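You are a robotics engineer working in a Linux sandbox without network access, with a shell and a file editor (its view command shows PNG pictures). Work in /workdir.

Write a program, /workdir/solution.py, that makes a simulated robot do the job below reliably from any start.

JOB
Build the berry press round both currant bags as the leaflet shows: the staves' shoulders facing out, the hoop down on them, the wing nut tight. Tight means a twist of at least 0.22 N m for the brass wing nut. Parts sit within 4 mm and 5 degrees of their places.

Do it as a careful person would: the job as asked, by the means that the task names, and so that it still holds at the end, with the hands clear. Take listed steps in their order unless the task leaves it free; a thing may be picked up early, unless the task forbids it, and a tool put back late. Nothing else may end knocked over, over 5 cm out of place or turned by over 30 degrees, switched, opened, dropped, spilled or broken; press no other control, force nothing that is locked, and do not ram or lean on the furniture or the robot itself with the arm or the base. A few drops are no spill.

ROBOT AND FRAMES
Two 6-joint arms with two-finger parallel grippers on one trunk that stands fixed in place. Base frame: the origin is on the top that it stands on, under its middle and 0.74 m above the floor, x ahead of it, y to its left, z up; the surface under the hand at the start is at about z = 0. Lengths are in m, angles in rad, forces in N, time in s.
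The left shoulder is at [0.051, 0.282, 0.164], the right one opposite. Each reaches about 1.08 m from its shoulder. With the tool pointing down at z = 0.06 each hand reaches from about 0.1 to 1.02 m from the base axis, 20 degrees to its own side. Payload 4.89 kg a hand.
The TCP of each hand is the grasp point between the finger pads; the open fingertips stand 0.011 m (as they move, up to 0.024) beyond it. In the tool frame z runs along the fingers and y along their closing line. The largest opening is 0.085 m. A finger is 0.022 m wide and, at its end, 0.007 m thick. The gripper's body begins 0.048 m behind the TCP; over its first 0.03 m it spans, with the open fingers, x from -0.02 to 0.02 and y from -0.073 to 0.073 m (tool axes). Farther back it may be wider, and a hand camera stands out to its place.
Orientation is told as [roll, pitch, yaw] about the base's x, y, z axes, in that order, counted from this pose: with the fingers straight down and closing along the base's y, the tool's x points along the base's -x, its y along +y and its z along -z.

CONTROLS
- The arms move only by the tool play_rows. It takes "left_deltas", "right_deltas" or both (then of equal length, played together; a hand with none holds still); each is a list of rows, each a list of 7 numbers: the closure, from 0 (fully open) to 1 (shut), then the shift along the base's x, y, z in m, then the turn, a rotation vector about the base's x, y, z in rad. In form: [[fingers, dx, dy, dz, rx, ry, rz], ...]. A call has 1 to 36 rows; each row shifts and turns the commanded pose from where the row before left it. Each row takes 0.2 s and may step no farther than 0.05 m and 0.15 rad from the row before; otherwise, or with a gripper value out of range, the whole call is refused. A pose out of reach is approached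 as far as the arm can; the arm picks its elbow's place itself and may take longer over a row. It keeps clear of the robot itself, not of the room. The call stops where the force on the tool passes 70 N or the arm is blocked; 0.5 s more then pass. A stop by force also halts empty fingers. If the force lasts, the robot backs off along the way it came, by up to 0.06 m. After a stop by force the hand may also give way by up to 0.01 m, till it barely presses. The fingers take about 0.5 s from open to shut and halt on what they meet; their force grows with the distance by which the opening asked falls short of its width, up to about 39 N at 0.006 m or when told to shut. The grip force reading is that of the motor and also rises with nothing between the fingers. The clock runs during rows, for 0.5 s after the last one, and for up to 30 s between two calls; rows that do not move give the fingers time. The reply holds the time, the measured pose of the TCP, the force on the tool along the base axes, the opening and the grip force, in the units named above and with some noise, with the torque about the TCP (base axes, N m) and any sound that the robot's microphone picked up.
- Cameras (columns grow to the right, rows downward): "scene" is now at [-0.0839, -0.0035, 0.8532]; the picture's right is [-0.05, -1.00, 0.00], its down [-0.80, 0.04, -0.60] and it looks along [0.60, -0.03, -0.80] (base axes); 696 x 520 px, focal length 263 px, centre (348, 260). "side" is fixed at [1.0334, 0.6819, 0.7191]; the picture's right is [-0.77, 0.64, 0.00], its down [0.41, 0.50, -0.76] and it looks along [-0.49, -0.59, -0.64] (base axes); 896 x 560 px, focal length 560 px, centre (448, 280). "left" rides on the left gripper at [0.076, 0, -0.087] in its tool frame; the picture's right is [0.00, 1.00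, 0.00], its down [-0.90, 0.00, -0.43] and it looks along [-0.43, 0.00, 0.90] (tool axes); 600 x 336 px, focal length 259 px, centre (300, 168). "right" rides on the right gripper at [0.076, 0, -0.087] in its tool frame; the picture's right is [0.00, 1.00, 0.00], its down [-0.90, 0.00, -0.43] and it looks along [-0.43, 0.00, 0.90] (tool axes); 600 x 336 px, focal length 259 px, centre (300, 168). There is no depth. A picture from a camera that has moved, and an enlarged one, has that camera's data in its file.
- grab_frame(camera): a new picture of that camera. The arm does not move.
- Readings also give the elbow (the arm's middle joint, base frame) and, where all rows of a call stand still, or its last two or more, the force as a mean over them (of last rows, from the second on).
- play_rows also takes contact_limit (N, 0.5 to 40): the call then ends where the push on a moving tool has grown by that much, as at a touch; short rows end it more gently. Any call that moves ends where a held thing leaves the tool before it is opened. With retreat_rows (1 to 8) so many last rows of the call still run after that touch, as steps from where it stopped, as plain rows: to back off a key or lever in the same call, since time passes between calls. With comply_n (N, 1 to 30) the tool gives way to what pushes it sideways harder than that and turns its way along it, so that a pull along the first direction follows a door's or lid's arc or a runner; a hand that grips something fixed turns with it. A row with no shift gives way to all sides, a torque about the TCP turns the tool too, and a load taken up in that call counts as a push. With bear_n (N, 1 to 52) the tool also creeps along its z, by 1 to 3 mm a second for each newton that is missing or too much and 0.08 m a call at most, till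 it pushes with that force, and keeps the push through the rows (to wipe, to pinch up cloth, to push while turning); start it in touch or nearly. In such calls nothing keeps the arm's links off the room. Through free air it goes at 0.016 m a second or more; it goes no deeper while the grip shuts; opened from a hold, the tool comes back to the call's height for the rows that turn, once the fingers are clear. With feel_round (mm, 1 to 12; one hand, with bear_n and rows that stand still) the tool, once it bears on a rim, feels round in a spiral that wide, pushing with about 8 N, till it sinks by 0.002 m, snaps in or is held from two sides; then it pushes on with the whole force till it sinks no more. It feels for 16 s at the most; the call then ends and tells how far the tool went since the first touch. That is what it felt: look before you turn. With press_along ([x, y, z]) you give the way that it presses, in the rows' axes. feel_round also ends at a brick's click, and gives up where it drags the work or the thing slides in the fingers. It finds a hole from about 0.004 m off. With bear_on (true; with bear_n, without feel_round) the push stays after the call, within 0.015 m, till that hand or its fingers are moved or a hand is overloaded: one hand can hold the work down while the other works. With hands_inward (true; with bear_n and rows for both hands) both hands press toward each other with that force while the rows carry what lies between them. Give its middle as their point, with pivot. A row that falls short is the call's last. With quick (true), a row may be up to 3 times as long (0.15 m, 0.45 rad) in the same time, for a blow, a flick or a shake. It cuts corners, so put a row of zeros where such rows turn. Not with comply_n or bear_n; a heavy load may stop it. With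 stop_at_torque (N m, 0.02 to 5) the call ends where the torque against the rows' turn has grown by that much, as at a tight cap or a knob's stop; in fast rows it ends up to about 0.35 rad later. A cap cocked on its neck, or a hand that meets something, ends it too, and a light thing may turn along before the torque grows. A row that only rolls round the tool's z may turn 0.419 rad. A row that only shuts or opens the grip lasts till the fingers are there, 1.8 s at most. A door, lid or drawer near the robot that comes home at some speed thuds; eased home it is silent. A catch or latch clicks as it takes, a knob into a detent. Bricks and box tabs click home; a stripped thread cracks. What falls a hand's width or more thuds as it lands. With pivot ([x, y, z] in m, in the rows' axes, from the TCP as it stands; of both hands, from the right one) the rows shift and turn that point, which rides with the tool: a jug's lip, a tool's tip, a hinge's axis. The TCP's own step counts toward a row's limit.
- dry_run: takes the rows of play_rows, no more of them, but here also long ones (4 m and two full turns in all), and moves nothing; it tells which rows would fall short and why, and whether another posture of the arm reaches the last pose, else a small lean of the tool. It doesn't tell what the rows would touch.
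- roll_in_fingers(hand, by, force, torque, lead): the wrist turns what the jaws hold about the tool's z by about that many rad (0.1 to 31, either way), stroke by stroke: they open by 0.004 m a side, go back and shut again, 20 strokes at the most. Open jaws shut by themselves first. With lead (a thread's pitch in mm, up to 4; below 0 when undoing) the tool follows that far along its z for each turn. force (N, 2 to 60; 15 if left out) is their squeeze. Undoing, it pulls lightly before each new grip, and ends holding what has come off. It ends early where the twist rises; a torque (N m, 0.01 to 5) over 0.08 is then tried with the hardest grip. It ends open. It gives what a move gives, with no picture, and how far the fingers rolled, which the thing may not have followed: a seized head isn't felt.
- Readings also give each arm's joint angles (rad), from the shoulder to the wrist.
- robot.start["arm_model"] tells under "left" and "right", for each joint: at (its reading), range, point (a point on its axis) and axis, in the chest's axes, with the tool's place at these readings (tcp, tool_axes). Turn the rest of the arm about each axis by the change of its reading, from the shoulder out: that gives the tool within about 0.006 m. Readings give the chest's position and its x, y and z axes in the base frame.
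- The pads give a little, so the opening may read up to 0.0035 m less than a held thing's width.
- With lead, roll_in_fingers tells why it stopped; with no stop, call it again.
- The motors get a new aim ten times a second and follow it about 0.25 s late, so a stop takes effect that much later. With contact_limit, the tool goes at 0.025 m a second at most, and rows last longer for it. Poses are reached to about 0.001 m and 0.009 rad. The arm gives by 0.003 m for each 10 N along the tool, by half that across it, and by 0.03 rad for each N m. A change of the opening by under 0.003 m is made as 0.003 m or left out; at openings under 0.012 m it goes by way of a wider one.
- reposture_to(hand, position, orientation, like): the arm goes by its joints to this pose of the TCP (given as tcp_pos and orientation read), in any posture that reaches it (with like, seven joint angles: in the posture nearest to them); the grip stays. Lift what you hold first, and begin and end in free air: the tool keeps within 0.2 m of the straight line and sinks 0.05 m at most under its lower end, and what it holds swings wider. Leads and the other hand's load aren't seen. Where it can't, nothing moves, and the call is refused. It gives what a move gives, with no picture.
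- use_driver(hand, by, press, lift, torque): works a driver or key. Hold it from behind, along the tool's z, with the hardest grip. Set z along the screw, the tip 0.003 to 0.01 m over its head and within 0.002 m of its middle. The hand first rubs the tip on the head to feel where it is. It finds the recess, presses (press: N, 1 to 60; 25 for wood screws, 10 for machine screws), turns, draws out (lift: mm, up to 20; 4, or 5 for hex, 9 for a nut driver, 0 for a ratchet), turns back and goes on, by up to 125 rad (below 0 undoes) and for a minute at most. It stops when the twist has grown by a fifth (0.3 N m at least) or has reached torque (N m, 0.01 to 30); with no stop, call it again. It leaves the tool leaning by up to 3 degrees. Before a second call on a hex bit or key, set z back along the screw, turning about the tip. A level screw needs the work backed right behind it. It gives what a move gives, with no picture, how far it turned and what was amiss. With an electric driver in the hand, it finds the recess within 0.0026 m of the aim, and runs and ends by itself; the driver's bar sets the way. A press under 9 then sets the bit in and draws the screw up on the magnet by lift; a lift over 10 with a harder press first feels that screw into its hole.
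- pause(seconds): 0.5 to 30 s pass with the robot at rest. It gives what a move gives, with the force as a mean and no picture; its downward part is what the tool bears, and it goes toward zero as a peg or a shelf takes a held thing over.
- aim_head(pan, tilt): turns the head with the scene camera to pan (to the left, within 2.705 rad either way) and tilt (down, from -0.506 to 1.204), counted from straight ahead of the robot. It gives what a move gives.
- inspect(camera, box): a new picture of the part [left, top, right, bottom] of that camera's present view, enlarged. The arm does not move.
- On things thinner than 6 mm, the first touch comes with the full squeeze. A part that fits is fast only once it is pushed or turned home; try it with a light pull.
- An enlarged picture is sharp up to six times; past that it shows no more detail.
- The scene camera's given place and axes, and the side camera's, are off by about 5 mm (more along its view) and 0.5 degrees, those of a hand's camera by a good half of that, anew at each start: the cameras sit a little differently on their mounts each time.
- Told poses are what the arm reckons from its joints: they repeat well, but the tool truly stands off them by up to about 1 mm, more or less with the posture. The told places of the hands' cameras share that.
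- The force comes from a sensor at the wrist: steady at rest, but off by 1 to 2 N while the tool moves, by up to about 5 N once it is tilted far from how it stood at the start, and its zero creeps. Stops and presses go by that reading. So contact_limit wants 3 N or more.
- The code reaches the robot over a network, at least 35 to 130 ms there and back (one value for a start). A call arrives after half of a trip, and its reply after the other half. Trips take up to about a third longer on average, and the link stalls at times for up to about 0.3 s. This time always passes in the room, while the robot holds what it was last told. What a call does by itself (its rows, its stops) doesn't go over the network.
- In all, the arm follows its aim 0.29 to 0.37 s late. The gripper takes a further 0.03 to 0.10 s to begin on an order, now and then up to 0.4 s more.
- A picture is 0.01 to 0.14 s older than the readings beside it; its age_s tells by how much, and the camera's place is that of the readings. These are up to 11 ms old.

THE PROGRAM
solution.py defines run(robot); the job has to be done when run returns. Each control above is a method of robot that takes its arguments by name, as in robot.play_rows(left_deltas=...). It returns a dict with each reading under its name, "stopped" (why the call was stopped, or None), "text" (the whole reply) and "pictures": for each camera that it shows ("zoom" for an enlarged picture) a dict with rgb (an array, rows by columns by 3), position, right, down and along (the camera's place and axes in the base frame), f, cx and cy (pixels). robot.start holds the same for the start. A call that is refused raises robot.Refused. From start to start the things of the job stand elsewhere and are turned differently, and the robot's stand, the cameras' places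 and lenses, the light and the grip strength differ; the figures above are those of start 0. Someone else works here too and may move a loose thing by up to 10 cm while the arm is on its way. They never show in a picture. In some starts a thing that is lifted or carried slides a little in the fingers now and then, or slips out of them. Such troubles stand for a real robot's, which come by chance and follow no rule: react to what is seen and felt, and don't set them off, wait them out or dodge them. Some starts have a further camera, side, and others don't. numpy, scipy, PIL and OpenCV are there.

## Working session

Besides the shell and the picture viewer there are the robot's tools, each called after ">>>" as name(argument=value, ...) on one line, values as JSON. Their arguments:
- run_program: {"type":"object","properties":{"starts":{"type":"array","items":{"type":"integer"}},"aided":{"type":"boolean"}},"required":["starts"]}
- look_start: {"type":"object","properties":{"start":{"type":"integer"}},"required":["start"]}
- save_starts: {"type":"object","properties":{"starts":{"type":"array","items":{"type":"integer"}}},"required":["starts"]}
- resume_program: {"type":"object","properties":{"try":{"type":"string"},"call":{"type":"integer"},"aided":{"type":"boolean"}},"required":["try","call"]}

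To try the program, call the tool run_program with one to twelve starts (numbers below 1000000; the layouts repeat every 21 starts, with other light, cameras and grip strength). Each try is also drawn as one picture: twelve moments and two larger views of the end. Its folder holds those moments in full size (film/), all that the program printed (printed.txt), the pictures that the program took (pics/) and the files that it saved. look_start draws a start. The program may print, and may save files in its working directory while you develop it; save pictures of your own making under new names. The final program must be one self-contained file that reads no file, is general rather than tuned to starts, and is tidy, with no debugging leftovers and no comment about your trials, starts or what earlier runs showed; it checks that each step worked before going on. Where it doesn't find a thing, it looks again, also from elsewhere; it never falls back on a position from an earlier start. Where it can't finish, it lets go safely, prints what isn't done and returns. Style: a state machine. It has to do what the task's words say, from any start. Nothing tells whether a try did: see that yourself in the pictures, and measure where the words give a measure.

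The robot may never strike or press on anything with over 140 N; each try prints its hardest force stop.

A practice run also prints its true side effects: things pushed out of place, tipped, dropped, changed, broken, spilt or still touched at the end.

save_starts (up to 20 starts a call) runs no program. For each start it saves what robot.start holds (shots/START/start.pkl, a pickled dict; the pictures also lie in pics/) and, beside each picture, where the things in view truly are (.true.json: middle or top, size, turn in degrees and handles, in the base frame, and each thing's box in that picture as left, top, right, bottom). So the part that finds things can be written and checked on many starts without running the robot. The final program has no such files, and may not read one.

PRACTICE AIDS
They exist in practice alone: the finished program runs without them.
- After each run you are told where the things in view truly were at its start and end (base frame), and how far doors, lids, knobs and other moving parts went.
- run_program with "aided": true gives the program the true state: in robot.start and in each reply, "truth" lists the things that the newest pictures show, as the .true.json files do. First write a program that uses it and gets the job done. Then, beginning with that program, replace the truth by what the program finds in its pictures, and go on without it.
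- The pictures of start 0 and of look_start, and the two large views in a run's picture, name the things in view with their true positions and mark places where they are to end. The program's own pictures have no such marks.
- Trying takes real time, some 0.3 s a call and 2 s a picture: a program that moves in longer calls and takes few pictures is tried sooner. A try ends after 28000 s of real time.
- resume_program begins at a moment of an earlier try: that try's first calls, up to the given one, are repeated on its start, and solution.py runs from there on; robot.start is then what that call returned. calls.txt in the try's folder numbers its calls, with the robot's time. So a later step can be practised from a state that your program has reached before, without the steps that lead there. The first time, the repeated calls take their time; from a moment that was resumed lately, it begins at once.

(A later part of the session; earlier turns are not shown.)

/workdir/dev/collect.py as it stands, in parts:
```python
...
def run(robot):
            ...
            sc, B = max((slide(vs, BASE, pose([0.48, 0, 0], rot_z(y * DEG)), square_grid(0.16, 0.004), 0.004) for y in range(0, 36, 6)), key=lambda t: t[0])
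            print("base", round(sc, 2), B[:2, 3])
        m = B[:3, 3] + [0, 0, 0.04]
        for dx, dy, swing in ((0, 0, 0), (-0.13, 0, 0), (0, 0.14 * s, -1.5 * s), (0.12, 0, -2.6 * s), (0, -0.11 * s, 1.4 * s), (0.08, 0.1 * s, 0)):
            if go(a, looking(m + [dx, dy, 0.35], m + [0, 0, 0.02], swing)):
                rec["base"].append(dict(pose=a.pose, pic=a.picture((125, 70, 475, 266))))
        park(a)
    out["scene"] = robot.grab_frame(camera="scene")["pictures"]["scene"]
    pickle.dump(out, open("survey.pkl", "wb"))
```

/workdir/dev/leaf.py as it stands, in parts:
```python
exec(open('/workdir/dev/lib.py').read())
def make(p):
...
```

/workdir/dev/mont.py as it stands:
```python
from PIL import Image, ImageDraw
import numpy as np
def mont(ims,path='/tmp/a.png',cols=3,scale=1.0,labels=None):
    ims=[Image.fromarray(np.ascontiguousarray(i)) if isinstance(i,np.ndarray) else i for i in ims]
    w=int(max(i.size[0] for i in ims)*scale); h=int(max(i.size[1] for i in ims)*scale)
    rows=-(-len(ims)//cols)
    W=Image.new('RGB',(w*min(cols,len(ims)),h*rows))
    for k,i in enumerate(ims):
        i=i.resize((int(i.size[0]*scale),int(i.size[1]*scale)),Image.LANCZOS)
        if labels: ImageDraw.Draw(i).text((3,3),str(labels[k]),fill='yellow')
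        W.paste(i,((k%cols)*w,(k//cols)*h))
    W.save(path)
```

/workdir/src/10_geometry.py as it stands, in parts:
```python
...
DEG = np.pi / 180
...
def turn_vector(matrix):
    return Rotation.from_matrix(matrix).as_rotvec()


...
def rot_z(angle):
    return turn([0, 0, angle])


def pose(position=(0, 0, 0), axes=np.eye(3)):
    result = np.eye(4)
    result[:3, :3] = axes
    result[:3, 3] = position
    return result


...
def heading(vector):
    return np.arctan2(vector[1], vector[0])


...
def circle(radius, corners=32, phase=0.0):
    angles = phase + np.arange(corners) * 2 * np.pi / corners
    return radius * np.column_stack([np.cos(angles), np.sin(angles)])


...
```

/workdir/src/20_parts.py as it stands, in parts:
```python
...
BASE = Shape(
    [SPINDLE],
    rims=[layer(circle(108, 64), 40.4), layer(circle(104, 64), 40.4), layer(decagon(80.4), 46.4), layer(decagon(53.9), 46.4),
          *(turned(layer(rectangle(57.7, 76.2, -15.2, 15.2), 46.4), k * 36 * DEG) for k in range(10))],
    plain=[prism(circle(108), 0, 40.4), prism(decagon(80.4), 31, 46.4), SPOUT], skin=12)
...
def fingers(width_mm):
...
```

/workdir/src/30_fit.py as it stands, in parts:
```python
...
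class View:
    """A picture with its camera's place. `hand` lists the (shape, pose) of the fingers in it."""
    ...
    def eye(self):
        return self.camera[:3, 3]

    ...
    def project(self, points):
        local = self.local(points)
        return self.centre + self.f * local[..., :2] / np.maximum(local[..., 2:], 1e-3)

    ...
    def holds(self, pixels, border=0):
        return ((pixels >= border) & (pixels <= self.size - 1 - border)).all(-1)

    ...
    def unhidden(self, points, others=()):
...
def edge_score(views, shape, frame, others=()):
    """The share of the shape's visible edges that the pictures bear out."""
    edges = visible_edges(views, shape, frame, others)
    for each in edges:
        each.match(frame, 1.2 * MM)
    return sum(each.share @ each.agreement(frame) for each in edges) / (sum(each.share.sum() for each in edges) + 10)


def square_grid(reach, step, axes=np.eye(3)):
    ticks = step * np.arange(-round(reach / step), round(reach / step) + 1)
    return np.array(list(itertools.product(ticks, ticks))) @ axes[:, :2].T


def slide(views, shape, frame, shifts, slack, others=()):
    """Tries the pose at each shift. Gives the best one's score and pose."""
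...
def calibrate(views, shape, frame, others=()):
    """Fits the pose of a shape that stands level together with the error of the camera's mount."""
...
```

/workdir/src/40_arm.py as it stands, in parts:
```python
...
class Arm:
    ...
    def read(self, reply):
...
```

>>> run_program(starts=[18,0,1,2,3,12,13,14])

```text
start 18: the program ran to its end; ended at 129 s after 93 calls; force stops 0; side effects: none; picture: runs/011_start18/film.png
truly, at the start (base frame, m): red press base middle [0.451, -0.069, 0.099], turned 84.0 degrees; oak press stave middle [0.503, -0.465, 0.056], turned -165.0 degrees; oak press stave middle [0.309, -0.454, 0.015], turned 93.0 degrees; oak press stave middle [0.402, -0.355, 0.056], turned -180.0 degrees; oak press stave middle [0.402, -0.299, 0.056], turned -180.0 degrees; oak press stave middle [0.365, -0.243, 0.048], turned 170.0 degrees; oak press stave middle [0.623, -0.491, 0.056], turned -77.0 degrees; oak press stave middle [0.622, -0.433, 0.056], turned 96.0 degrees; oak press stave middle [0.346, -0.314, 0.048], turned 93.0 degrees; oak press stave middle [0.467, -0.299, 0.056], turned 0.0 degrees; oak press stave middle [0.467, -0.243, 0.056], turned 0.0 degrees; muslin currant bag middle [0.659, -0.246, 0.041], turned -166.0 degrees; half-round press board middle [0.652, 0.404, 0.019], turned -47.0 degrees; dark press block middle [0.511, 0.399, 0.02], turned -93.0 degrees; muslin currant bag middle [0.55, -0.295, 0.043], turned 77.0 degrees; half-round press board middle [0.619, 0.168, 0.022], turned -97.0 degrees
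truly, at the end (base frame, m): red press base middle [0.451, -0.069, 0.099], turned 84.0 degrees; oak press stave middle [0.503, -0.465, 0.056], turned -165.0 degrees; oak press stave middle [0.309, -0.454, 0.015], turned 93.0 degrees; oak press stave middle [0.402, -0.355, 0.056], turned -180.0 degrees; oak press stave middle [0.402, -0.299, 0.056], turned -180.0 degrees; oak press stave middle [0.365, -0.243, 0.048], turned 170.0 degrees; oak press stave middle [0.623, -0.491, 0.056], turned -77.0 degrees; oak press stave middle [0.622, -0.433, 0.056], turned 96.0 degrees; oak press stave middle [0.346, -0.314, 0.048], turned 93.0 degrees; oak press stave middle [0.467, -0.299, 0.056], turned 0.0 degrees; oak press stave middle [0.467, -0.243, 0.056], turned 0.0 degrees; muslin currant bag middle [0.659, -0.246, 0.041], turned -166.0 degrees; half-round press board middle [0.652, 0.404, 0.019], turned -47.0 degrees; dark press block middle [0.511, 0.399, 0.02], turned -93.0 degrees; muslin currant bag middle [0.55, -0.295, 0.043], turned 77.0 degrees; half-round press board middle [0.619, 0.168, 0.022], turned -97.0 degrees
2 -0.006 0.16 10
leaflet -0.104 w 0.0031 [-0.8 -0.5  0.3] [-0.7  0.6  0.5] [-0.2 -1.2  0.7] None err [ 0.0014 -0.0007] -0.5 0.69
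base 0.92 [ 0.44  -0.072]
TROUBLE None [ 0.00110262 -0.00185935 -0.0002507 ]
TROUBLE None [0.00201999 0.0007729  0.00037493]
TROUBLE None [0.00220262 0.00075935 0.0008493 ]
TROUBLE None [0.0027 0.     0.0017]

start 0: the program ran to its end; ended at 124 s after 93 calls; force stops 0; side effects: none; picture: runs/011_start0/film.png
truly, at the start (base frame, m): red press base middle [0.479, -0.011, 0.099], turned 94.0 degrees; oak press stave middle [0.419, -0.435, 0.056], turned -178.0 degrees; oak press stave middle [0.362, -0.423, 0.048], turned 153.0 degrees; oak press stave middle [0.416, -0.323, 0.056], turned -178.0 degrees; oak press stave middle [0.343, -0.256, 0.048], turned -91.0 degrees; oak press stave middle [0.346, -0.326, 0.048], turned 76.0 degrees; oak press stave middle [0.544, -0.44, 0.056], turned 60.0 degrees; oak press stave middle [0.53, -0.375, 0.056], turned -77.0 degrees; oak press stave middle [0.48, -0.321, 0.056], turned 2.0 degrees; oak press stave middle [0.345, -0.206, 0.048], turned 128.0 degrees; oak press stave middle [0.477, -0.209, 0.056], turned 2.0 degrees; muslin currant bag middle [0.557, -0.249, 0.043], turned 92.0 degrees; half-round press board middle [0.654, 0.365, 0.021], turned 74.0 degrees; dark press block middle [0.658, 0.461, 0.012], turned 81.0 degrees; muslin currant bag middle [0.637, -0.433, 0.043], turned -100.0 degrees; half-round press board middle [0.609, 0.233, 0.022], turned -90.0 degrees
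truly, at the end (base frame, m): red press base middle [0.479, -0.011, 0.099], turned 94.0 degrees; oak press stave middle [0.419, -0.435, 0.056], turned -178.0 degrees; oak press stave middle [0.362, -0.423, 0.048], turned 153.0 degrees; oak press stave middle [0.416, -0.323, 0.056], turned -178.0 degrees; oak press stave middle [0.343, -0.256, 0.048], turned -91.0 degrees; oak press stave middle [0.346, -0.326, 0.048], turned 76.0 degrees; oak press stave middle [0.544, -0.44, 0.056], turned 60.0 degrees; oak press stave middle [0.53, -0.375, 0.056], turned -77.0 degrees; oak press stave middle [0.48, -0.321, 0.056], turned 2.0 degrees; oak press stave middle [0.345, -0.206, 0.048], turned 128.0 degrees; oak press stave middle [0.477, -0.209, 0.056], turned 2.0 degrees; muslin currant bag middle [0.557, -0.249, 0.043], turned 92.0 degrees; half-round press board middle [0.654, 0.365, 0.021], turned 74.0 degrees; dark press block middle [0.658, 0.461, 0.012], turned 81.0 degrees; muslin currant bag middle [0.637, -0.433, 0.043], turned -100.0 degrees; half-round press board middle [0.609, 0.233, 0.022], turned -90.0 degrees
7 0.014 0.18 0
leaflet 0.071 w 0.0027 [ 0.2 -0.7  0.7] [-0.2 -1.3  1. ] [-0.2 -1.6  0.8] None err [-0.0002  0.0014] 0.8 0.72
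TROUBLE None [-0.00010649 -0.00201811 -0.00060222]
base 0.93 [ 0.464 -0.008]
TROUBLE None [ 1.55168445e-05 -2.80000000e-03  1.36164492e-04]
TROUBLE None [ 0.00030256 -0.00228077 -0.00067315]
TROUBLE None [-0.00025936 -0.00281398 -0.00013048]
TROUBLE None [ 0.00141999 -0.0037729   0.00027493]
TROUBLE None [0.00061999 0.0018729  0.00117493]
TROUBLE None [0.00030262 0.00235935 0.0007493 ]

start 1: the program ran to its end; ended at 114 s after 71 calls; force stops 0; side effects: none; picture: runs/011_start1/film.png
truly, at the start (base frame, m): red press base middle [0.451, -0.058, 0.099], turned 89.0 degrees; oak press stave middle [0.526, -0.476, 0.056], turned -51.0 degrees; oak press stave middle [0.641, -0.378, 0.056], turned -16.0 degrees; oak press stave middle [0.402, -0.355, 0.056], turned -180.0 degrees; oak press stave middle [0.402, -0.299, 0.056], turned -180.0 degrees; oak press stave middle [0.342, -0.315, 0.048], turned 109.0 degrees; oak press stave middle [0.6, -0.581, 0.009], turned 59.0 degrees; oak press stave middle [0.641, -0.447, 0.056], turned -120.0 degrees; oak press stave middle [0.467, -0.355, 0.056], turned 0.0 degrees; oak press stave middle [0.467, -0.299, 0.056], turned 0.0 degrees; oak press stave middle [0.345, -0.222, 0.048], turned 97.0 degrees; muslin currant bag middle [0.663, -0.198, 0.039], turned -5.0 degrees; half-round press board middle [0.595, 0.391, 0.022], turned -168.0 degrees; dark press block middle [0.467, 0.384, 0.02], turned 87.0 degrees; muslin currant bag middle [0.513, -0.333, 0.043], turned -87.0 degrees; half-round press board middle [0.648, 0.128, 0.021], turned 111.0 degrees
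truly, at the end (base frame, m): red press base middle [0.451, -0.058, 0.099], turned 89.0 degrees; oak press stave middle [0.526, -0.476, 0.056], turned -51.0 degrees; oak press stave middle [0.641, -0.378, 0.056], turned -16.0 degrees; oak press stave middle [0.402, -0.355, 0.056], turned -180.0 degrees; oak press stave middle [0.402, -0.299, 0.056], turned -180.0 degrees; oak press stave middle [0.342, -0.315, 0.048], turned 109.0 degrees; oak press stave middle [0.6, -0.581, 0.009], turned 59.0 degrees; oak press stave middle [0.641, -0.447, 0.056], turned -120.0 degrees; oak press stave middle [0.467, -0.355, 0.056], turned 0.0 degrees; oak press stave middle [0.467, -0.299, 0.056], turned 0.0 degrees; oak press stave middle [0.345, -0.222, 0.048], turned 97.0 degrees; muslin currant bag middle [0.663, -0.198, 0.039], turned -5.0 degrees; half-round press board middle [0.595, 0.391, 0.022], turned -168.0 degrees; dark press block middle [0.467, 0.384, 0.02], turned 87.0 degrees; muslin currant bag middle [0.513, -0.333, 0.043], turned -87.0 degrees; half-round press board middle [0.648, 0.128, 0.021], turned 111.0 degrees
3 0.006 0.19 10
leaflet 0.097 w 0.0032 [ 0.3 -0.7 -0.3] [ 0.8 -0.2 -0.2] [-0.4 -1.1  1. ] None err [ 0.005  -0.0005] 1.3 0.71
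no route right [ 0.4  -0.26  0.42]
no route right [ 0.34 -0.56  0.48]
no route right [ 0.49530649 -0.53171811  0.40260222]
no route right [ 0.3788866  -0.3281607   0.41562867]
no route right [ 0.4961734 -0.3        0.3990567]
no route right [ 0.59883424 -0.32776937  0.3881581 ]
base 0.91 [ 0.44  -0.056]
TROUBLE None [ 0.00181999 -0.0013729   0.00047493]
TROUBLE None [ 0.00230262 -0.00215935  0.0003493 ]
TROUBLE None [ 0.0021 -0.0021 -0.0003]
TROUBLE None [0.00091999 0.0018729  0.00107493]
TROUBLE None [0.00100262 0.00115935 0.0018493 ]
TROUBLE None [0.0006 0.0014 0.0023]

start 2: the program ran to its end; ended at 114 s after 91 calls; force stops 0; side effects: none; picture: runs/011_start2/film.png
truly, at the start (base frame, m): red press base middle [0.509, 0.033, 0.099], turned 85.0 degrees; oak press stave middle [0.32, -0.366, 0.009], turned -7.0 degrees; oak press stave middle [0.528, -0.277, 0.056], turned -179.0 degrees; oak press stave middle [0.403, -0.251, 0.056], turned -180.0 degrees; oak press stave middle [0.329, -0.142, 0.015], turned 96.0 degrees; oak press stave middle [0.403, -0.139, 0.056], turned -180.0 degrees; oak press stave middle [0.529, -0.455, 0.009], turned 98.0 degrees; oak press stave middle [0.617, -0.147, 0.056], turned -19.0 degrees; oak press stave middle [0.346, -0.231, 0.048], turned -94.0 degrees; oak press stave middle [0.468, -0.195, 0.056], turned 0.0 degrees; oak press stave middle [0.468, -0.139, 0.056], turned 0.0 degrees; muslin currant bag middle [0.547, -0.181, 0.043], turned 90.0 degrees; half-round press board middle [0.623, 0.506, 0.019], turned 41.0 degrees; dark press block middle [0.43, 0.51, 0.018], turned 50.0 degrees; muslin currant bag middle [0.574, -0.346, 0.043], turned 9.0 degrees; half-round press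 board middle [0.662, 0.226, 0.02], turned -164.0 degrees
truly, at the end (base frame, m): red press base middle [0.509, 0.033, 0.099], turned 85.0 degrees; oak press stave middle [0.32, -0.366, 0.009], turned -7.0 degrees; oak press stave middle [0.528, -0.277, 0.056], turned -179.0 degrees; oak press stave middle [0.403, -0.251, 0.056], turned -180.0 degrees; oak press stave middle [0.33, -0.15, 0.015], turned 106.0 degrees; oak press stave middle [0.403, -0.139, 0.056], turned -180.0 degrees; oak press stave middle [0.529, -0.455, 0.009], turned 98.0 degrees; oak press stave middle [0.617, -0.147, 0.056], turned -19.0 degrees; oak press stave middle [0.346, -0.231, 0.048], turned -94.0 degrees; oak press stave middle [0.468, -0.195, 0.056], turned 0.0 degrees; oak press stave middle [0.468, -0.139, 0.056], turned 0.0 degrees; muslin currant bag middle [0.547, -0.181, 0.043], turned 90.0 degrees; half-round press board middle [0.623, 0.506, 0.019], turned 41.0 degrees; dark press block middle [0.43, 0.51, 0.018], turned 50.0 degrees; muslin currant bag middle [0.574, -0.346, 0.043], turned 9.0 degrees; half-round press board middle [0.662, 0.226, 0.02], turned -164.0 degrees
30 0.021 0.12 0
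leaflet 0.016 w 0.0031 [ 0.7 -0.7  0.2] [ 0.5 -1.2  1.2] [-1.5  1.1  3.5] None err [-0.0017  0.0014] 0.2 0.69
base 0.91 [0.504 0.032]
no route right [ 0.58909738 -0.03554065  0.2792507 ]
TROUBLE None [ 0.0024 -0.0014  0.0017]
TROUBLE None [0.00101999 0.0018729  0.00067493]
TROUBLE None [1.10261683e-03 2.25935186e-03 4.92986956e-05]
TROUBLE None [ 1.2e-03  2.6e-03 -1.0e-04]

start 3: the program ran to its end; ended at 124 s after 91 calls; force stops 0; side effects: none; picture: runs/011_start3/film.png
truly, at the start (base frame, m): red press base middle [0.487, 0.082, 0.099], turned 93.0 degrees; oak press stave middle [0.305, -0.315, 0.009], turned -91.0 degrees; oak press stave middle [0.597, -0.07, 0.056], turned 24.0 degrees; oak press stave middle [0.402, -0.205, 0.056], turned 180.0 degrees; oak press stave middle [0.362, -0.091, 0.048], turned 170.0 degrees; oak press stave middle [0.3, -0.184, 0.009], turned 1.0 degrees; oak press stave middle [0.499, -0.253, 0.056], turned -79.0 degrees; oak press stave middle [0.607, -0.3, 0.056], turned -105.0 degrees; oak press stave middle [0.467, -0.205, 0.056], turned 0.0 degrees; oak press stave middle [0.402, -0.101, 0.056], turned 2.0 degrees; oak press stave middle [0.35, -0.229, 0.048], turned -21.0 degrees; muslin currant bag middle [0.556, -0.156, 0.043], turned -91.0 degrees; half-round press board middle [0.637, 0.556, 0.022], turned 48.0 degrees; dark press block middle [0.465, 0.561, 0.018], turned -53.0 degrees; muslin currant bag middle [0.55, -0.275, 0.043], turned -90.0 degrees; half-round press board middle [0.623, 0.323, 0.022], turned -85.0 degrees
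truly, at the end (base frame, m): red press base middle [0.487, 0.082, 0.099], turned 93.0 degrees; oak press stave middle [0.305, -0.315, 0.009], turned -91.0 degrees; oak press stave middle [0.597, -0.07, 0.056], turned 24.0 degrees; oak press stave middle [0.402, -0.205, 0.056], turned 180.0 degrees; oak press stave middle [0.362, -0.091, 0.048], turned 170.0 degrees; oak press stave middle [0.3, -0.185, 0.009], turned 47.0 degrees; oak press stave middle [0.499, -0.253, 0.056], turned -79.0 degrees; oak press stave middle [0.607, -0.3, 0.056], turned -105.0 degrees; oak press stave middle [0.467, -0.205, 0.056], turned 0.0 degrees; oak press stave middle [0.402, -0.101, 0.056], turned 2.0 degrees; oak press stave middle [0.35, -0.229, 0.048], turned -21.0 degrees; muslin currant bag middle [0.556, -0.156, 0.043], turned -91.0 degrees; half-round press board middle [0.637, 0.556, 0.022], turned 48.0 degrees; dark press block middle [0.465, 0.561, 0.018], turned -53.0 degrees; muslin currant bag middle [0.55, -0.275, 0.043], turned -90.0 degrees; half-round press board middle [0.623, 0.323, 0.022], turned -85.0 degrees
18 0.019 0.18 0
leaflet 0.026 w 0.0033 [0.9 0.6 1.3] [0.9 0.4 1.7] [0.4 2.1 2.3] None err [-0.0004  0.0016] 0.5 0.69
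base 0.89 [0.476 0.076]
TROUBLE None [-0.00078448 -0.0018      0.00123616]
TROUBLE None [-0.00049744 -0.00188077  0.00112685]
TROUBLE None [ 0.00051999 -0.0028729   0.00147493]
no route right [0.56109738 0.00845935 0.2792507 ]
TROUBLE None [ 0.0016 -0.0029  0.0022]
TROUBLE None [0.00071999 0.0018729  0.00107493]
TROUBLE None [0.00080262 0.00225935 0.0001493 ]
TROUBLE None [ 0.001   0.0018 -0.0004]

start 12: the program ran to its end; ended at 121 s after 93 calls; force stops 0; side effects: none; picture: runs/011_start12/film.png
truly, at the start (base frame, m): red press base middle [0.472, 0.0, 0.099], turned 90.0 degrees; oak press stave middle [0.444, -0.126, 0.042], turned -6.0 degrees; oak press stave middle [0.606, -0.432, 0.056], turned -123.0 degrees; oak press stave middle [0.314, -0.268, 0.009], turned -67.0 degrees; oak press stave middle [0.402, -0.249, 0.056], turned 180.0 degrees; oak press stave middle [0.402, -0.193, 0.056], turned 180.0 degrees; oak press stave middle [0.494, -0.444, 0.056], turned -177.0 degrees; oak press stave middle [0.658, -0.104, 0.009], turned -151.0 degrees; oak press stave middle [0.467, -0.305, 0.056], turned 0.0 degrees; oak press stave middle [0.352, -0.175, 0.048], turned -58.0 degrees; oak press stave middle [0.355, -0.223, 0.048], turned 66.0 degrees; muslin currant bag middle [0.546, -0.235, 0.043], turned 90.0 degrees; half-round press board middle [0.593, 0.461, 0.021], turned -80.0 degrees; dark press block middle [0.367, 0.438, 0.019], turned -91.0 degrees; muslin currant bag middle [0.55, -0.375, 0.043], turned -90.0 degrees; half-round press board middle [0.648, 0.225, 0.022], turned 119.0 degrees
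truly, at the end (base frame, m): red press base middle [0.472, 0.0, 0.099], turned 90.0 degrees; oak press stave middle [0.444, -0.126, 0.042], turned -6.0 degrees; oak press stave middle [0.606, -0.432, 0.056], turned -123.0 degrees; oak press stave middle [0.314, -0.268, 0.009], turned -67.0 degrees; oak press stave middle [0.402, -0.249, 0.056], turned 180.0 degrees; oak press stave middle [0.402, -0.193, 0.056], turned 180.0 degrees; oak press stave middle [0.494, -0.444, 0.056], turned -177.0 degrees; oak press stave middle [0.658, -0.104, 0.009], turned -151.0 degrees; oak press stave middle [0.467, -0.305, 0.056], turned 0.0 degrees; oak press stave middle [0.352, -0.175, 0.048], turned -58.0 degrees; oak press stave middle [0.355, -0.223, 0.048], turned 66.0 degrees; muslin currant bag middle [0.546, -0.235, 0.043], turned 90.0 degrees; half-round press board middle [0.593, 0.461, 0.021], turned -80.0 degrees; dark press block middle [0.367, 0.438, 0.019], turned -91.0 degrees; muslin currant bag middle [0.55, -0.375, 0.043], turned -90.0 degrees; half-round press board middle [0.648, 0.225, 0.022], turned 119.0 degrees
8 0.012 0.16 0
leaflet 0.075 w 0.0032 [ 1.2 -0.5  1. ] [ 1.8 -0.5  1.4] [-0.6 -0.7  3.1] None err [0.0067 0.0013] 1.0 0.74
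base 0.91 [0.46 0.  ]
TROUBLE None [ 0.00061999 -0.0024729   0.00057493]
TROUBLE None [ 0.00110262 -0.00225935  0.0001493 ]
TROUBLE None [ 0.0014 -0.0033  0.0003]
TROUBLE None [0.00071999 0.0016729  0.00137493]
TROUBLE None [0.00080262 0.00185935 0.0003493 ]
TROUBLE None [0.0013 0.0026 0.0001]

start 13: the program ran to its end; ended at 120 s after 91 calls; force stops 0; side effects: none; picture: runs/011_start13/film.png
truly, at the start (base frame, m): red press base middle [0.472, 0.1, 0.099], turned 90.0 degrees; oak press stave middle [0.441, -0.435, 0.01], turned 164.0 degrees; oak press stave middle [0.469, -0.05, 0.048], turned 93.0 degrees; oak press stave middle [0.314, -0.231, 0.009], turned -63.0 degrees; oak press stave middle [0.402, -0.149, 0.056], turned -180.0 degrees; oak press stave middle [0.346, -0.092, 0.048], turned -175.0 degrees; oak press stave middle [0.595, -0.277, 0.056], turned 72.0 degrees; oak press stave middle [0.363, -0.025, 0.013], turned 90.0 degrees; oak press stave middle [0.434, -0.21, 0.056], turned -143.0 degrees; oak press stave middle [0.467, -0.149, 0.056], turned 0.0 degrees; oak press stave middle [0.347, -0.154, 0.048], turned 2.0 degrees; muslin currant bag middle [0.547, -0.112, 0.043], turned 48.0 degrees; half-round press board middle [0.659, 0.555, 0.018], turned -83.0 degrees; dark press block middle [0.491, 0.562, 0.019], turned 114.0 degrees; muslin currant bag middle [0.581, -0.364, 0.041], turned -50.0 degrees; half-round press board middle [0.654, 0.399, 0.02], turned -161.0 degrees
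truly, at the end (base frame, m): red press base middle [0.472, 0.1, 0.099], turned 90.0 degrees; oak press stave middle [0.441, -0.435, 0.01], turned 164.0 degrees; oak press stave middle [0.469, -0.05, 0.048], turned 93.0 degrees; oak press stave middle [0.314, -0.231, 0.009], turned -63.0 degrees; oak press stave middle [0.402, -0.149, 0.056], turned -180.0 degrees; oak press stave middle [0.346, -0.092, 0.048], turned -175.0 degrees; oak press stave middle [0.595, -0.277, 0.056], turned 72.0 degrees; oak press stave middle [0.363, -0.025, 0.013], turned 90.0 degrees; oak press stave middle [0.434, -0.21, 0.056], turned -143.0 degrees; oak press stave middle [0.467, -0.149, 0.056], turned 0.0 degrees; oak press stave middle [0.347, -0.154, 0.048], turned 2.0 degrees; muslin currant bag middle [0.547, -0.112, 0.043], turned 48.0 degrees; half-round press board middle [0.659, 0.555, 0.018], turned -83.0 degrees; dark press block middle [0.491, 0.562, 0.019], turned 114.0 degrees; muslin currant bag middle [0.581, -0.364, 0.041], turned -50.0 degrees; half-round press board middle [0.654, 0.399, 0.02], turned -161.0 degrees
28 0.022 0.12 0
leaflet -0.022 w 0.0029 [-0.5 -2.7  1.7] [-0.9 -2.4  1.5] [-0.6 -3.6  1.2] None err [ 0.0039 -0.001 ] -1.0 0.67
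base 0.85 [0.464 0.096]
TROUBLE None [ 0.00081999 -0.0019729   0.00087493]
no route right [0.54909738 0.02845935 0.2792507 ]
TROUBLE None [ 1.1e-03 -2.3e-03 -1.0e-04]
TROUBLE None [0.00041999 0.0027729  0.00127493]
TROUBLE None [2.61682803e-06 2.75935186e-03 3.49298696e-04]
TROUBLE None [ 0.0005  0.0035 -0.0002]

start 14: the program ran to its end; ended at 124 s after 93 calls; force stops 0; side effects: none; picture: runs/011_start14/film.png
truly, at the start (base frame, m): red press base middle [0.509, -0.003, 0.099], turned 91.0 degrees; oak press stave middle [0.567, -0.532, 0.009], turned 66.0 degrees; oak press stave middle [0.313, -0.429, 0.009], turned -34.0 degrees; oak press stave middle [0.352, -0.319, 0.048], turned -130.0 degrees; oak press stave middle [0.355, -0.182, 0.048], turned -149.0 degrees; oak press stave middle [0.402, -0.193, 0.056], turned -180.0 degrees; oak press stave middle [0.505, -0.464, 0.048], turned 92.0 degrees; oak press stave middle [0.547, -0.288, 0.056], turned -172.0 degrees; oak press stave middle [0.467, -0.305, 0.056], turned 0.0 degrees; oak press stave middle [0.467, -0.249, 0.056], turned 0.0 degrees; oak press stave middle [0.467, -0.193, 0.056], turned 0.0 degrees; muslin currant bag middle [0.579, -0.181, 0.043], turned 147.0 degrees; half-round press board middle [0.636, 0.467, 0.02], turned -65.0 degrees; dark press block middle [0.515, 0.439, 0.02], turned -175.0 degrees; muslin currant bag middle [0.55, -0.375, 0.043], turned -90.0 degrees; half-round press board middle [0.648, 0.216, 0.022], turned -69.0 degrees
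truly, at the end (base frame, m): red press base middle [0.509, -0.003, 0.099], turned 91.0 degrees; oak press stave middle [0.567, -0.532, 0.009], turned 66.0 degrees; oak press stave middle [0.313, -0.429, 0.009], turned -34.0 degrees; oak press stave middle [0.352, -0.319, 0.048], turned -130.0 degrees; oak press stave middle [0.355, -0.182, 0.048], turned -149.0 degrees; oak press stave middle [0.402, -0.193, 0.056], turned -180.0 degrees; oak press stave middle [0.505, -0.464, 0.048], turned 92.0 degrees; oak press stave middle [0.547, -0.288, 0.056], turned -172.0 degrees; oak press stave middle [0.467, -0.305, 0.056], turned 0.0 degrees; oak press stave middle [0.467, -0.249, 0.056], turned 0.0 degrees; oak press stave middle [0.467, -0.193, 0.056], turned 0.0 degrees; muslin currant bag middle [0.579, -0.181, 0.043], turned 147.0 degrees; half-round press board middle [0.636, 0.467, 0.02], turned -65.0 degrees; dark press block middle [0.515, 0.439, 0.02], turned -175.0 degrees; muslin currant bag middle [0.55, -0.375, 0.043], turned -90.0 degrees; half-round press board middle [0.648, 0.216, 0.022], turned -69.0 degrees
4 0.008 0.12 10
leaflet -0.096 w 0.0032 [-1.1  0.  -0.9] [-1.5  0.3 -0.7] [-1.7  0.2 -0.8] None err [0.0037 0.0002] -0.4 0.71
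base 0.92 [ 0.496 -0.004]
TROUBLE None [ 0.00061999 -0.0021729   0.00097493]
TROUBLE None [ 0.00080262 -0.00235935  0.0012493 ]
TROUBLE None [ 0.001  -0.0021  0.0008]
TROUBLE None [0.00131999 0.0024729  0.00067493]
TROUBLE None [0.00100262 0.00225935 0.0007493 ]
TROUBLE None [0.001  0.0027 0.0004]
```

```bash
cd /workdir
cat > dev/data.py <<'E'
exec(open('/workdir/dev/lib.py').read())
import os
def load(k):
    f=sorted(glob.glob(f'/workdir/runs/*_start{k}/survey.pkl'))[-1]; S=pickle.load(open(f,'rb'))
    c=f.replace('survey.pkl','cal.pkl')
    mk=lambda r,m=np.eye(4): View(r['pic'],m,[(fingers(85),r['pose'])])
    if not os.path.exists(c):
        vs=[mk(r) for r in S['right']['survey'][-3:]]
        sc,B=max((slide(vs,BASE,pose([0.48,0,0],rot_z(y*DEG)),square_grid(0.16,0.004),0.004) for y in range(0,36,4)),key=lambda t:t[0])
        out={}
        for h in ('right','left'):
            vs=[mk(r) for r in S[h]['base']]
            F,m=calibrate(vs,BASE,B); out[h]=(F,m)
            print(k,h,len(vs),F[:2,3],round(heading(F[:,0])/DEG,2),m[:3,3]*1e3,turn_vector(m[:3,:3])/DEG,round(edge_score(vs,BASE,F),2))
        pickle.dump(out,open(c,'wb'))
    cal=pickle.load(open(c,'rb'))
    T=json.load(open(f'/workdir/shots/{k}/pics/000_scene.true.json'))['things']
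    return dict(S=S,cal=cal,truth=T,views={h:[mk(r,cal[h][1]) for r in S[h]['survey']] for h in ('right','left')},close={h:[mk(r,cal[h][1]) for r in S[h]['base']] for h in ('right','left')})
STARTS=[0,1,2,3,12,13,14,17,18]
E
cat > /tmp/t.py <<'E'
exec(open('/workdir/dev/data.py').read())
ims=[]
for k in STARTS:
    d=load(k); v=d['views']['right'][min(2,len(d['views']['right'])-1)]; ims.append(v.rgb[60:620,130:1070])
mont(ims,cols=3,scale=0.55,labels=STARTS)
E
python /tmp/t.py
```

```text
0 right 6 [ 0.469  -0.0115] 22.06 [0.9741 3.1691 3.0461] [ 0.0137 -0.3634  0.1372] 0.95
0 left 6 [ 0.4692 -0.0108] 22.1 [-0.8872  0.5509 -1.2182] [ 0.1288 -0.0275  0.0266] 0.95
1 right 6 [ 0.4408 -0.0583] 17.12 [-1.9469 -0.298   2.525 ] [ 0.1592 -0.158  -0.0338] 0.87
1 left 6 [ 0.4398 -0.0591] 17.44 [-0.0628  1.4449 -0.6211] [-0.3067  0.1394  0.0486] 0.88
2 right 5 [0.4996 0.0332] 13.54 [ 1.5823 -2.5855  0.5594] [0.1125 0.07   0.0019] 0.85
2 left 6 [0.5005 0.0325] 13.17 [ 1.9773  0.9619 -6.9191] [-0.0391 -0.1604  0.1569] 0.85
3 right 5 [0.4771 0.0812] 20.9 [-0.2661  1.7012 -4.5406] [ 0.0277  0.0961 -0.1275] 0.95
3 left 6 [0.4779 0.0806] 20.77 [-0.6517 -1.2216 -3.6769] [0.0765 0.113  0.114 ] 0.96
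12 right 6 [ 0.4623 -0.0002] 18.16 [-0.5794  1.1131 -2.1869] [-0.2855 -0.3319 -0.0865] 0.93
12 left 6 [0.4638 0.0007] 18.22 [-0.594  -0.7865  4.5547] [ 0.2386  0.2723 -0.1323] 0.94
13 right 5 [0.4622 0.1003] 18.1 [ 1.8026 -1.2727  0.0818] [ 0.1351  0.2824 -0.099 ] 0.93
13 left 6 [0.4616 0.0997] 18.0 [-1.3491  0.0711  3.0185] [ 0.0345 -0.121   0.0503] 0.9
14 right 6 [ 0.4982 -0.0039] 19.07 [-2.1019  0.3781 -2.8161] [-0.2023 -0.1989 -0.0804] 0.95
14 left 6 [ 0.4976 -0.0039] 19.05 [ 4.3743 -4.0887 -2.5767] [-0.2715  0.0606 -0.3385] 0.92
17 right 6 [0.4626 0.1002] 17.81 [ 0.4725 -0.4606  1.8552] [-0.0807 -0.1359  0.433 ] 0.87
17 left 6 [0.4623 0.1008] 17.68 [ 1.5479 -0.052  -0.9082] [-0.3446 -0.3304  0.2778] 0.92
18 right 6 [ 0.4412 -0.0669] 11.67 [ 1.7474 -1.2419 -3.189 ] [-0.207  -0.0458  0.5512] 0.95
18 left 6 [ 0.4405 -0.0683] 11.69 [ 1.1357  2.047  -2.1559] [-0.074  -0.0515  0.3617] 0.94
```

View /tmp/a.png

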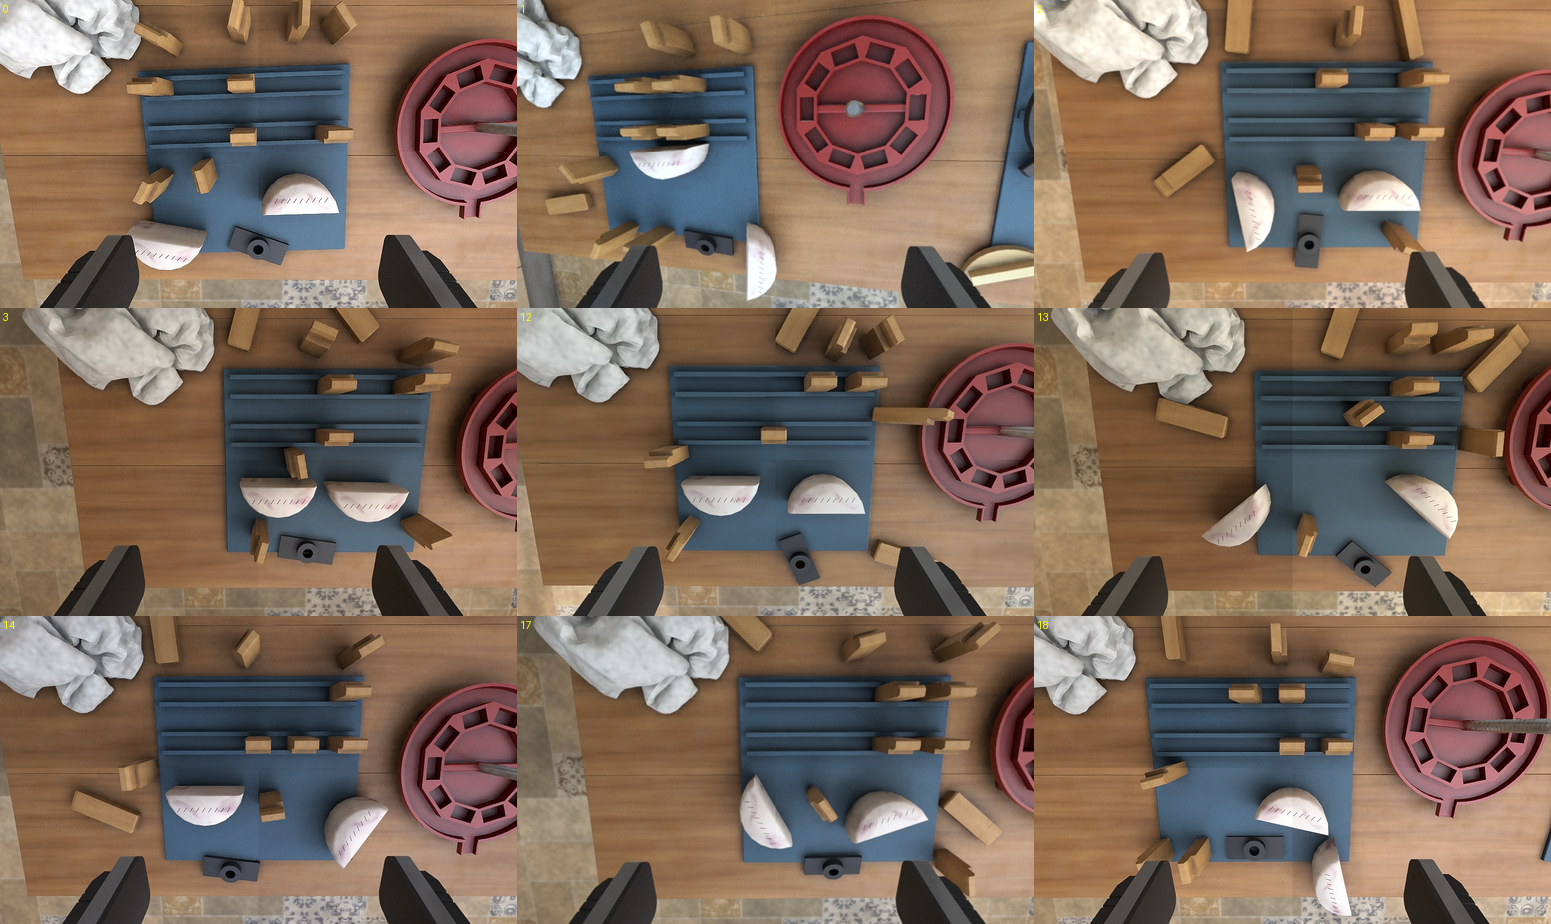

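```bash
cd /workdir; cat > /tmp/t.py <<'E'
exec(open('/workdir/dev/data.py').read())
ims=[]
for k in (1,2,13,14,17,18):
    d=load(k); v=d['views']['right'][min(1,len(d['views']['right'])-1)]
    c=np.log(cv2.GaussianBlur(v.rgb.astype(np.float32),(0,0),1.5)+3)
    rg,gb=c[...,0]-c[...,1],c[...,1]-c[...,2]
    wood=(rg>0.2)&(gb>0.2); a,b=np.median(rg[wood]),np.median(gb[wood])
    y=(gb-b)-(rg-a)*b/a
    print(k,a,b)
    ims.append(cv2.applyColorMap(np.clip(128+y*500,0,255).astype(np.uint8),cv2.COLORMAP_JET)[...,::-1][0:620,130:1070])
mont(ims,cols=3,scale=0.55)
E
python /tmp/t.py
```

```text
1 0.24472904 0.32783937
2 0.2818141 0.33889914
13 0.29279542 0.37131357
14 0.28230214 0.2895186
17 0.27104926 0.29587936
18 0.28062892 0.3027556
```

View /tmp/a.png

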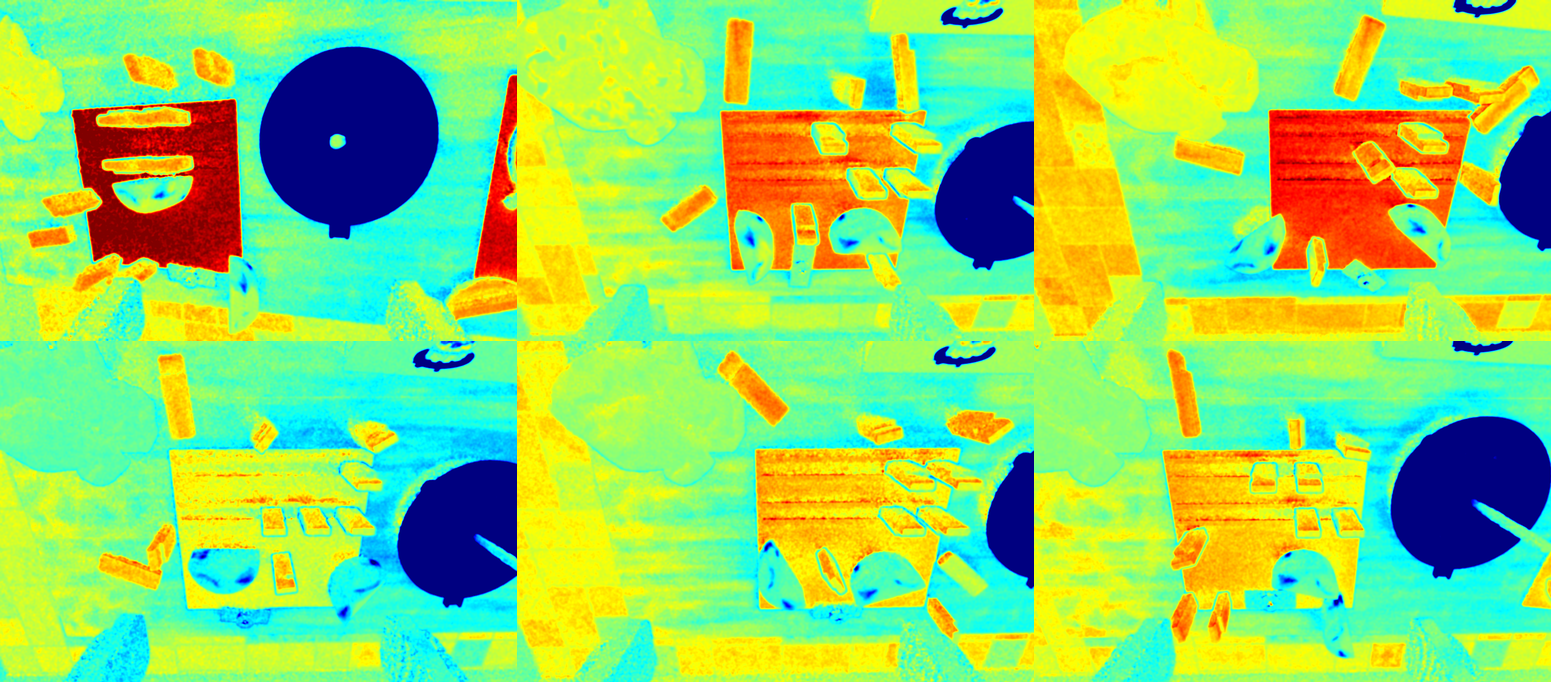

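```bash
cd /workdir; cat > /tmp/t.py <<'E'
exec(open('/workdir/dev/data.py').read())
import collections
import matplotlib
E
python /tmp/t.py 2>&1 | tail -1
cat > /tmp/t.py <<'E'
exec(open('/workdir/dev/data.py').read())
import collections
D=collections.defaultdict(list); rng=np.random.default_rng(0)
def feats(v):
    c=np.log(cv2.GaussianBlur(v.rgb.astype(np.float32),(0,0),1.2)+5)
    f=np.dstack([c.mean(2),c[...,0]-c[...,2],2*c[...,1]-c[...,0]-c[...,2]])
    return f
for k in STARTS:
    d=load(k)
    for h,s in (('right',-1),('left',1)):
        for v in d['views'][h]:
            f=feats(v)
            P=np.column_stack([rng.uniform(0.3,0.68,2000),s*rng.uniform(0.0,0.65,2000),np.zeros(2000)])
            px=v.project(P); px=px[v.holds(px,2)].astype(int); x=f[px[:,1],px[:,0]]
            wood=x[(x[:,1]>0.3)&(x[:,2]>-0.3)]; ref=np.median(wood,0); D['ref'].append(ref[None])
            D['table'].append(wood[:100]-ref); D['mat'].append(x[x[:,1]<-0.3][:50]-ref); D['red'].append(x[x[:,2]<-0.5][:30]-ref)
            for t in d['truth']:
                c=np.array(t['centre']); n=t['name'].split()[-1]
                if n=='base' or c[1]*s<0: continue
                P=c+rng.uniform(-0.005,0.005,(12,3))
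                if n=='stave' and c[2]>0.045: P[:,2]+=rng.uniform(-0.03,0.04,12)
                if n=='bag': P=c+rng.uniform(-0.015,0.015,(40,3))*[1,1,2]
                if n=='board': P=c+rng.uniform(-0.013,0.013,(40,3))*[1,1,0.2]-[0,0,0.004]
                if n=='block': P=c+rng.uniform(-0.007,0.007,(40,3))
                P=P[v.unhidden(P)]; px=v.project(P); px=px[v.holds(px,2)].astype(int)
                D[n].append(f[px[:,1],px[:,0]]-ref)
im=np.full((600,1500,3),255,np.uint8)
cols=dict(table=(200,120,60),mat=(0,0,255),red=(255,0,0),stave=(0,160,0),bag=(150,150,150),board=(220,200,0),block=(90,0,90))
for n,x in D.items():
    x=np.vstack(x); print(n,len(x),np.percentile(x,[5,25,50,75,95],axis=0).T.round(2).tolist())
    if n in cols:
        for L,w,g in x[rng.permutation(len(x))[:1500]]:
            cv2.circle(im,(int(520+w*320),int(300-g*600)),1,cols[n],-1); cv2.circle(im,(int(1270+w*320),int(250-L*250)),1,cols[n],-1)
mont([im])
E
python /tmp/t.py
```

```text
ModuleNotFoundError: No module named 'matplotlib'
ref 86 [[4.51, 4.63, 4.85, 4.95, 5.03], [0.45, 0.54, 0.59, 0.64, 0.74], [-0.0, 0.02, 0.04, 0.06, 0.09]]
table 8600 [[-0.52, -0.12, -0.0, 0.1, 0.32], [-0.22, -0.07, 0.0, 0.05, 0.14], [-0.07, -0.03, 0.0, 0.03, 0.08]]
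mat 4212 [[-0.74, -0.39, -0.2, -0.09, 0.04], [-1.12, -1.06, -1.01, -0.93, -0.87], [0.01, 0.03, 0.04, 0.05, 0.07]]
red 2078 [[-1.65, -0.95, -0.64, -0.41, 0.03], [-0.16, 0.07, 0.29, 0.49, 0.94], [-1.39, -1.0, -0.86, -0.71, -0.57]]
stave 4875 [[-0.68, -0.41, 0.02, 0.22, 0.39], [-0.09, -0.01, 0.05, 0.17, 0.33], [0.03, 0.07, 0.1, 0.11, 0.14]]
bag 3247 [[-0.01, 0.48, 0.67, 0.78, 0.86], [-0.63, -0.6, -0.55, -0.46, -0.31], [-0.13, -0.08, -0.06, -0.04, -0.02]]
board 3364 [[-0.41, -0.03, 0.34, 0.47, 0.56], [-0.39, -0.29, -0.22, -0.11, 0.12], [0.04, 0.07, 0.09, 0.12, 0.16]]
block 1798 [[-1.11, -0.33, -0.15, -0.04, 0.08], [-0.38, -0.3, -0.24, -0.12, 0.13], [-0.2, -0.17, -0.15, -0.13, -0.09]]
```

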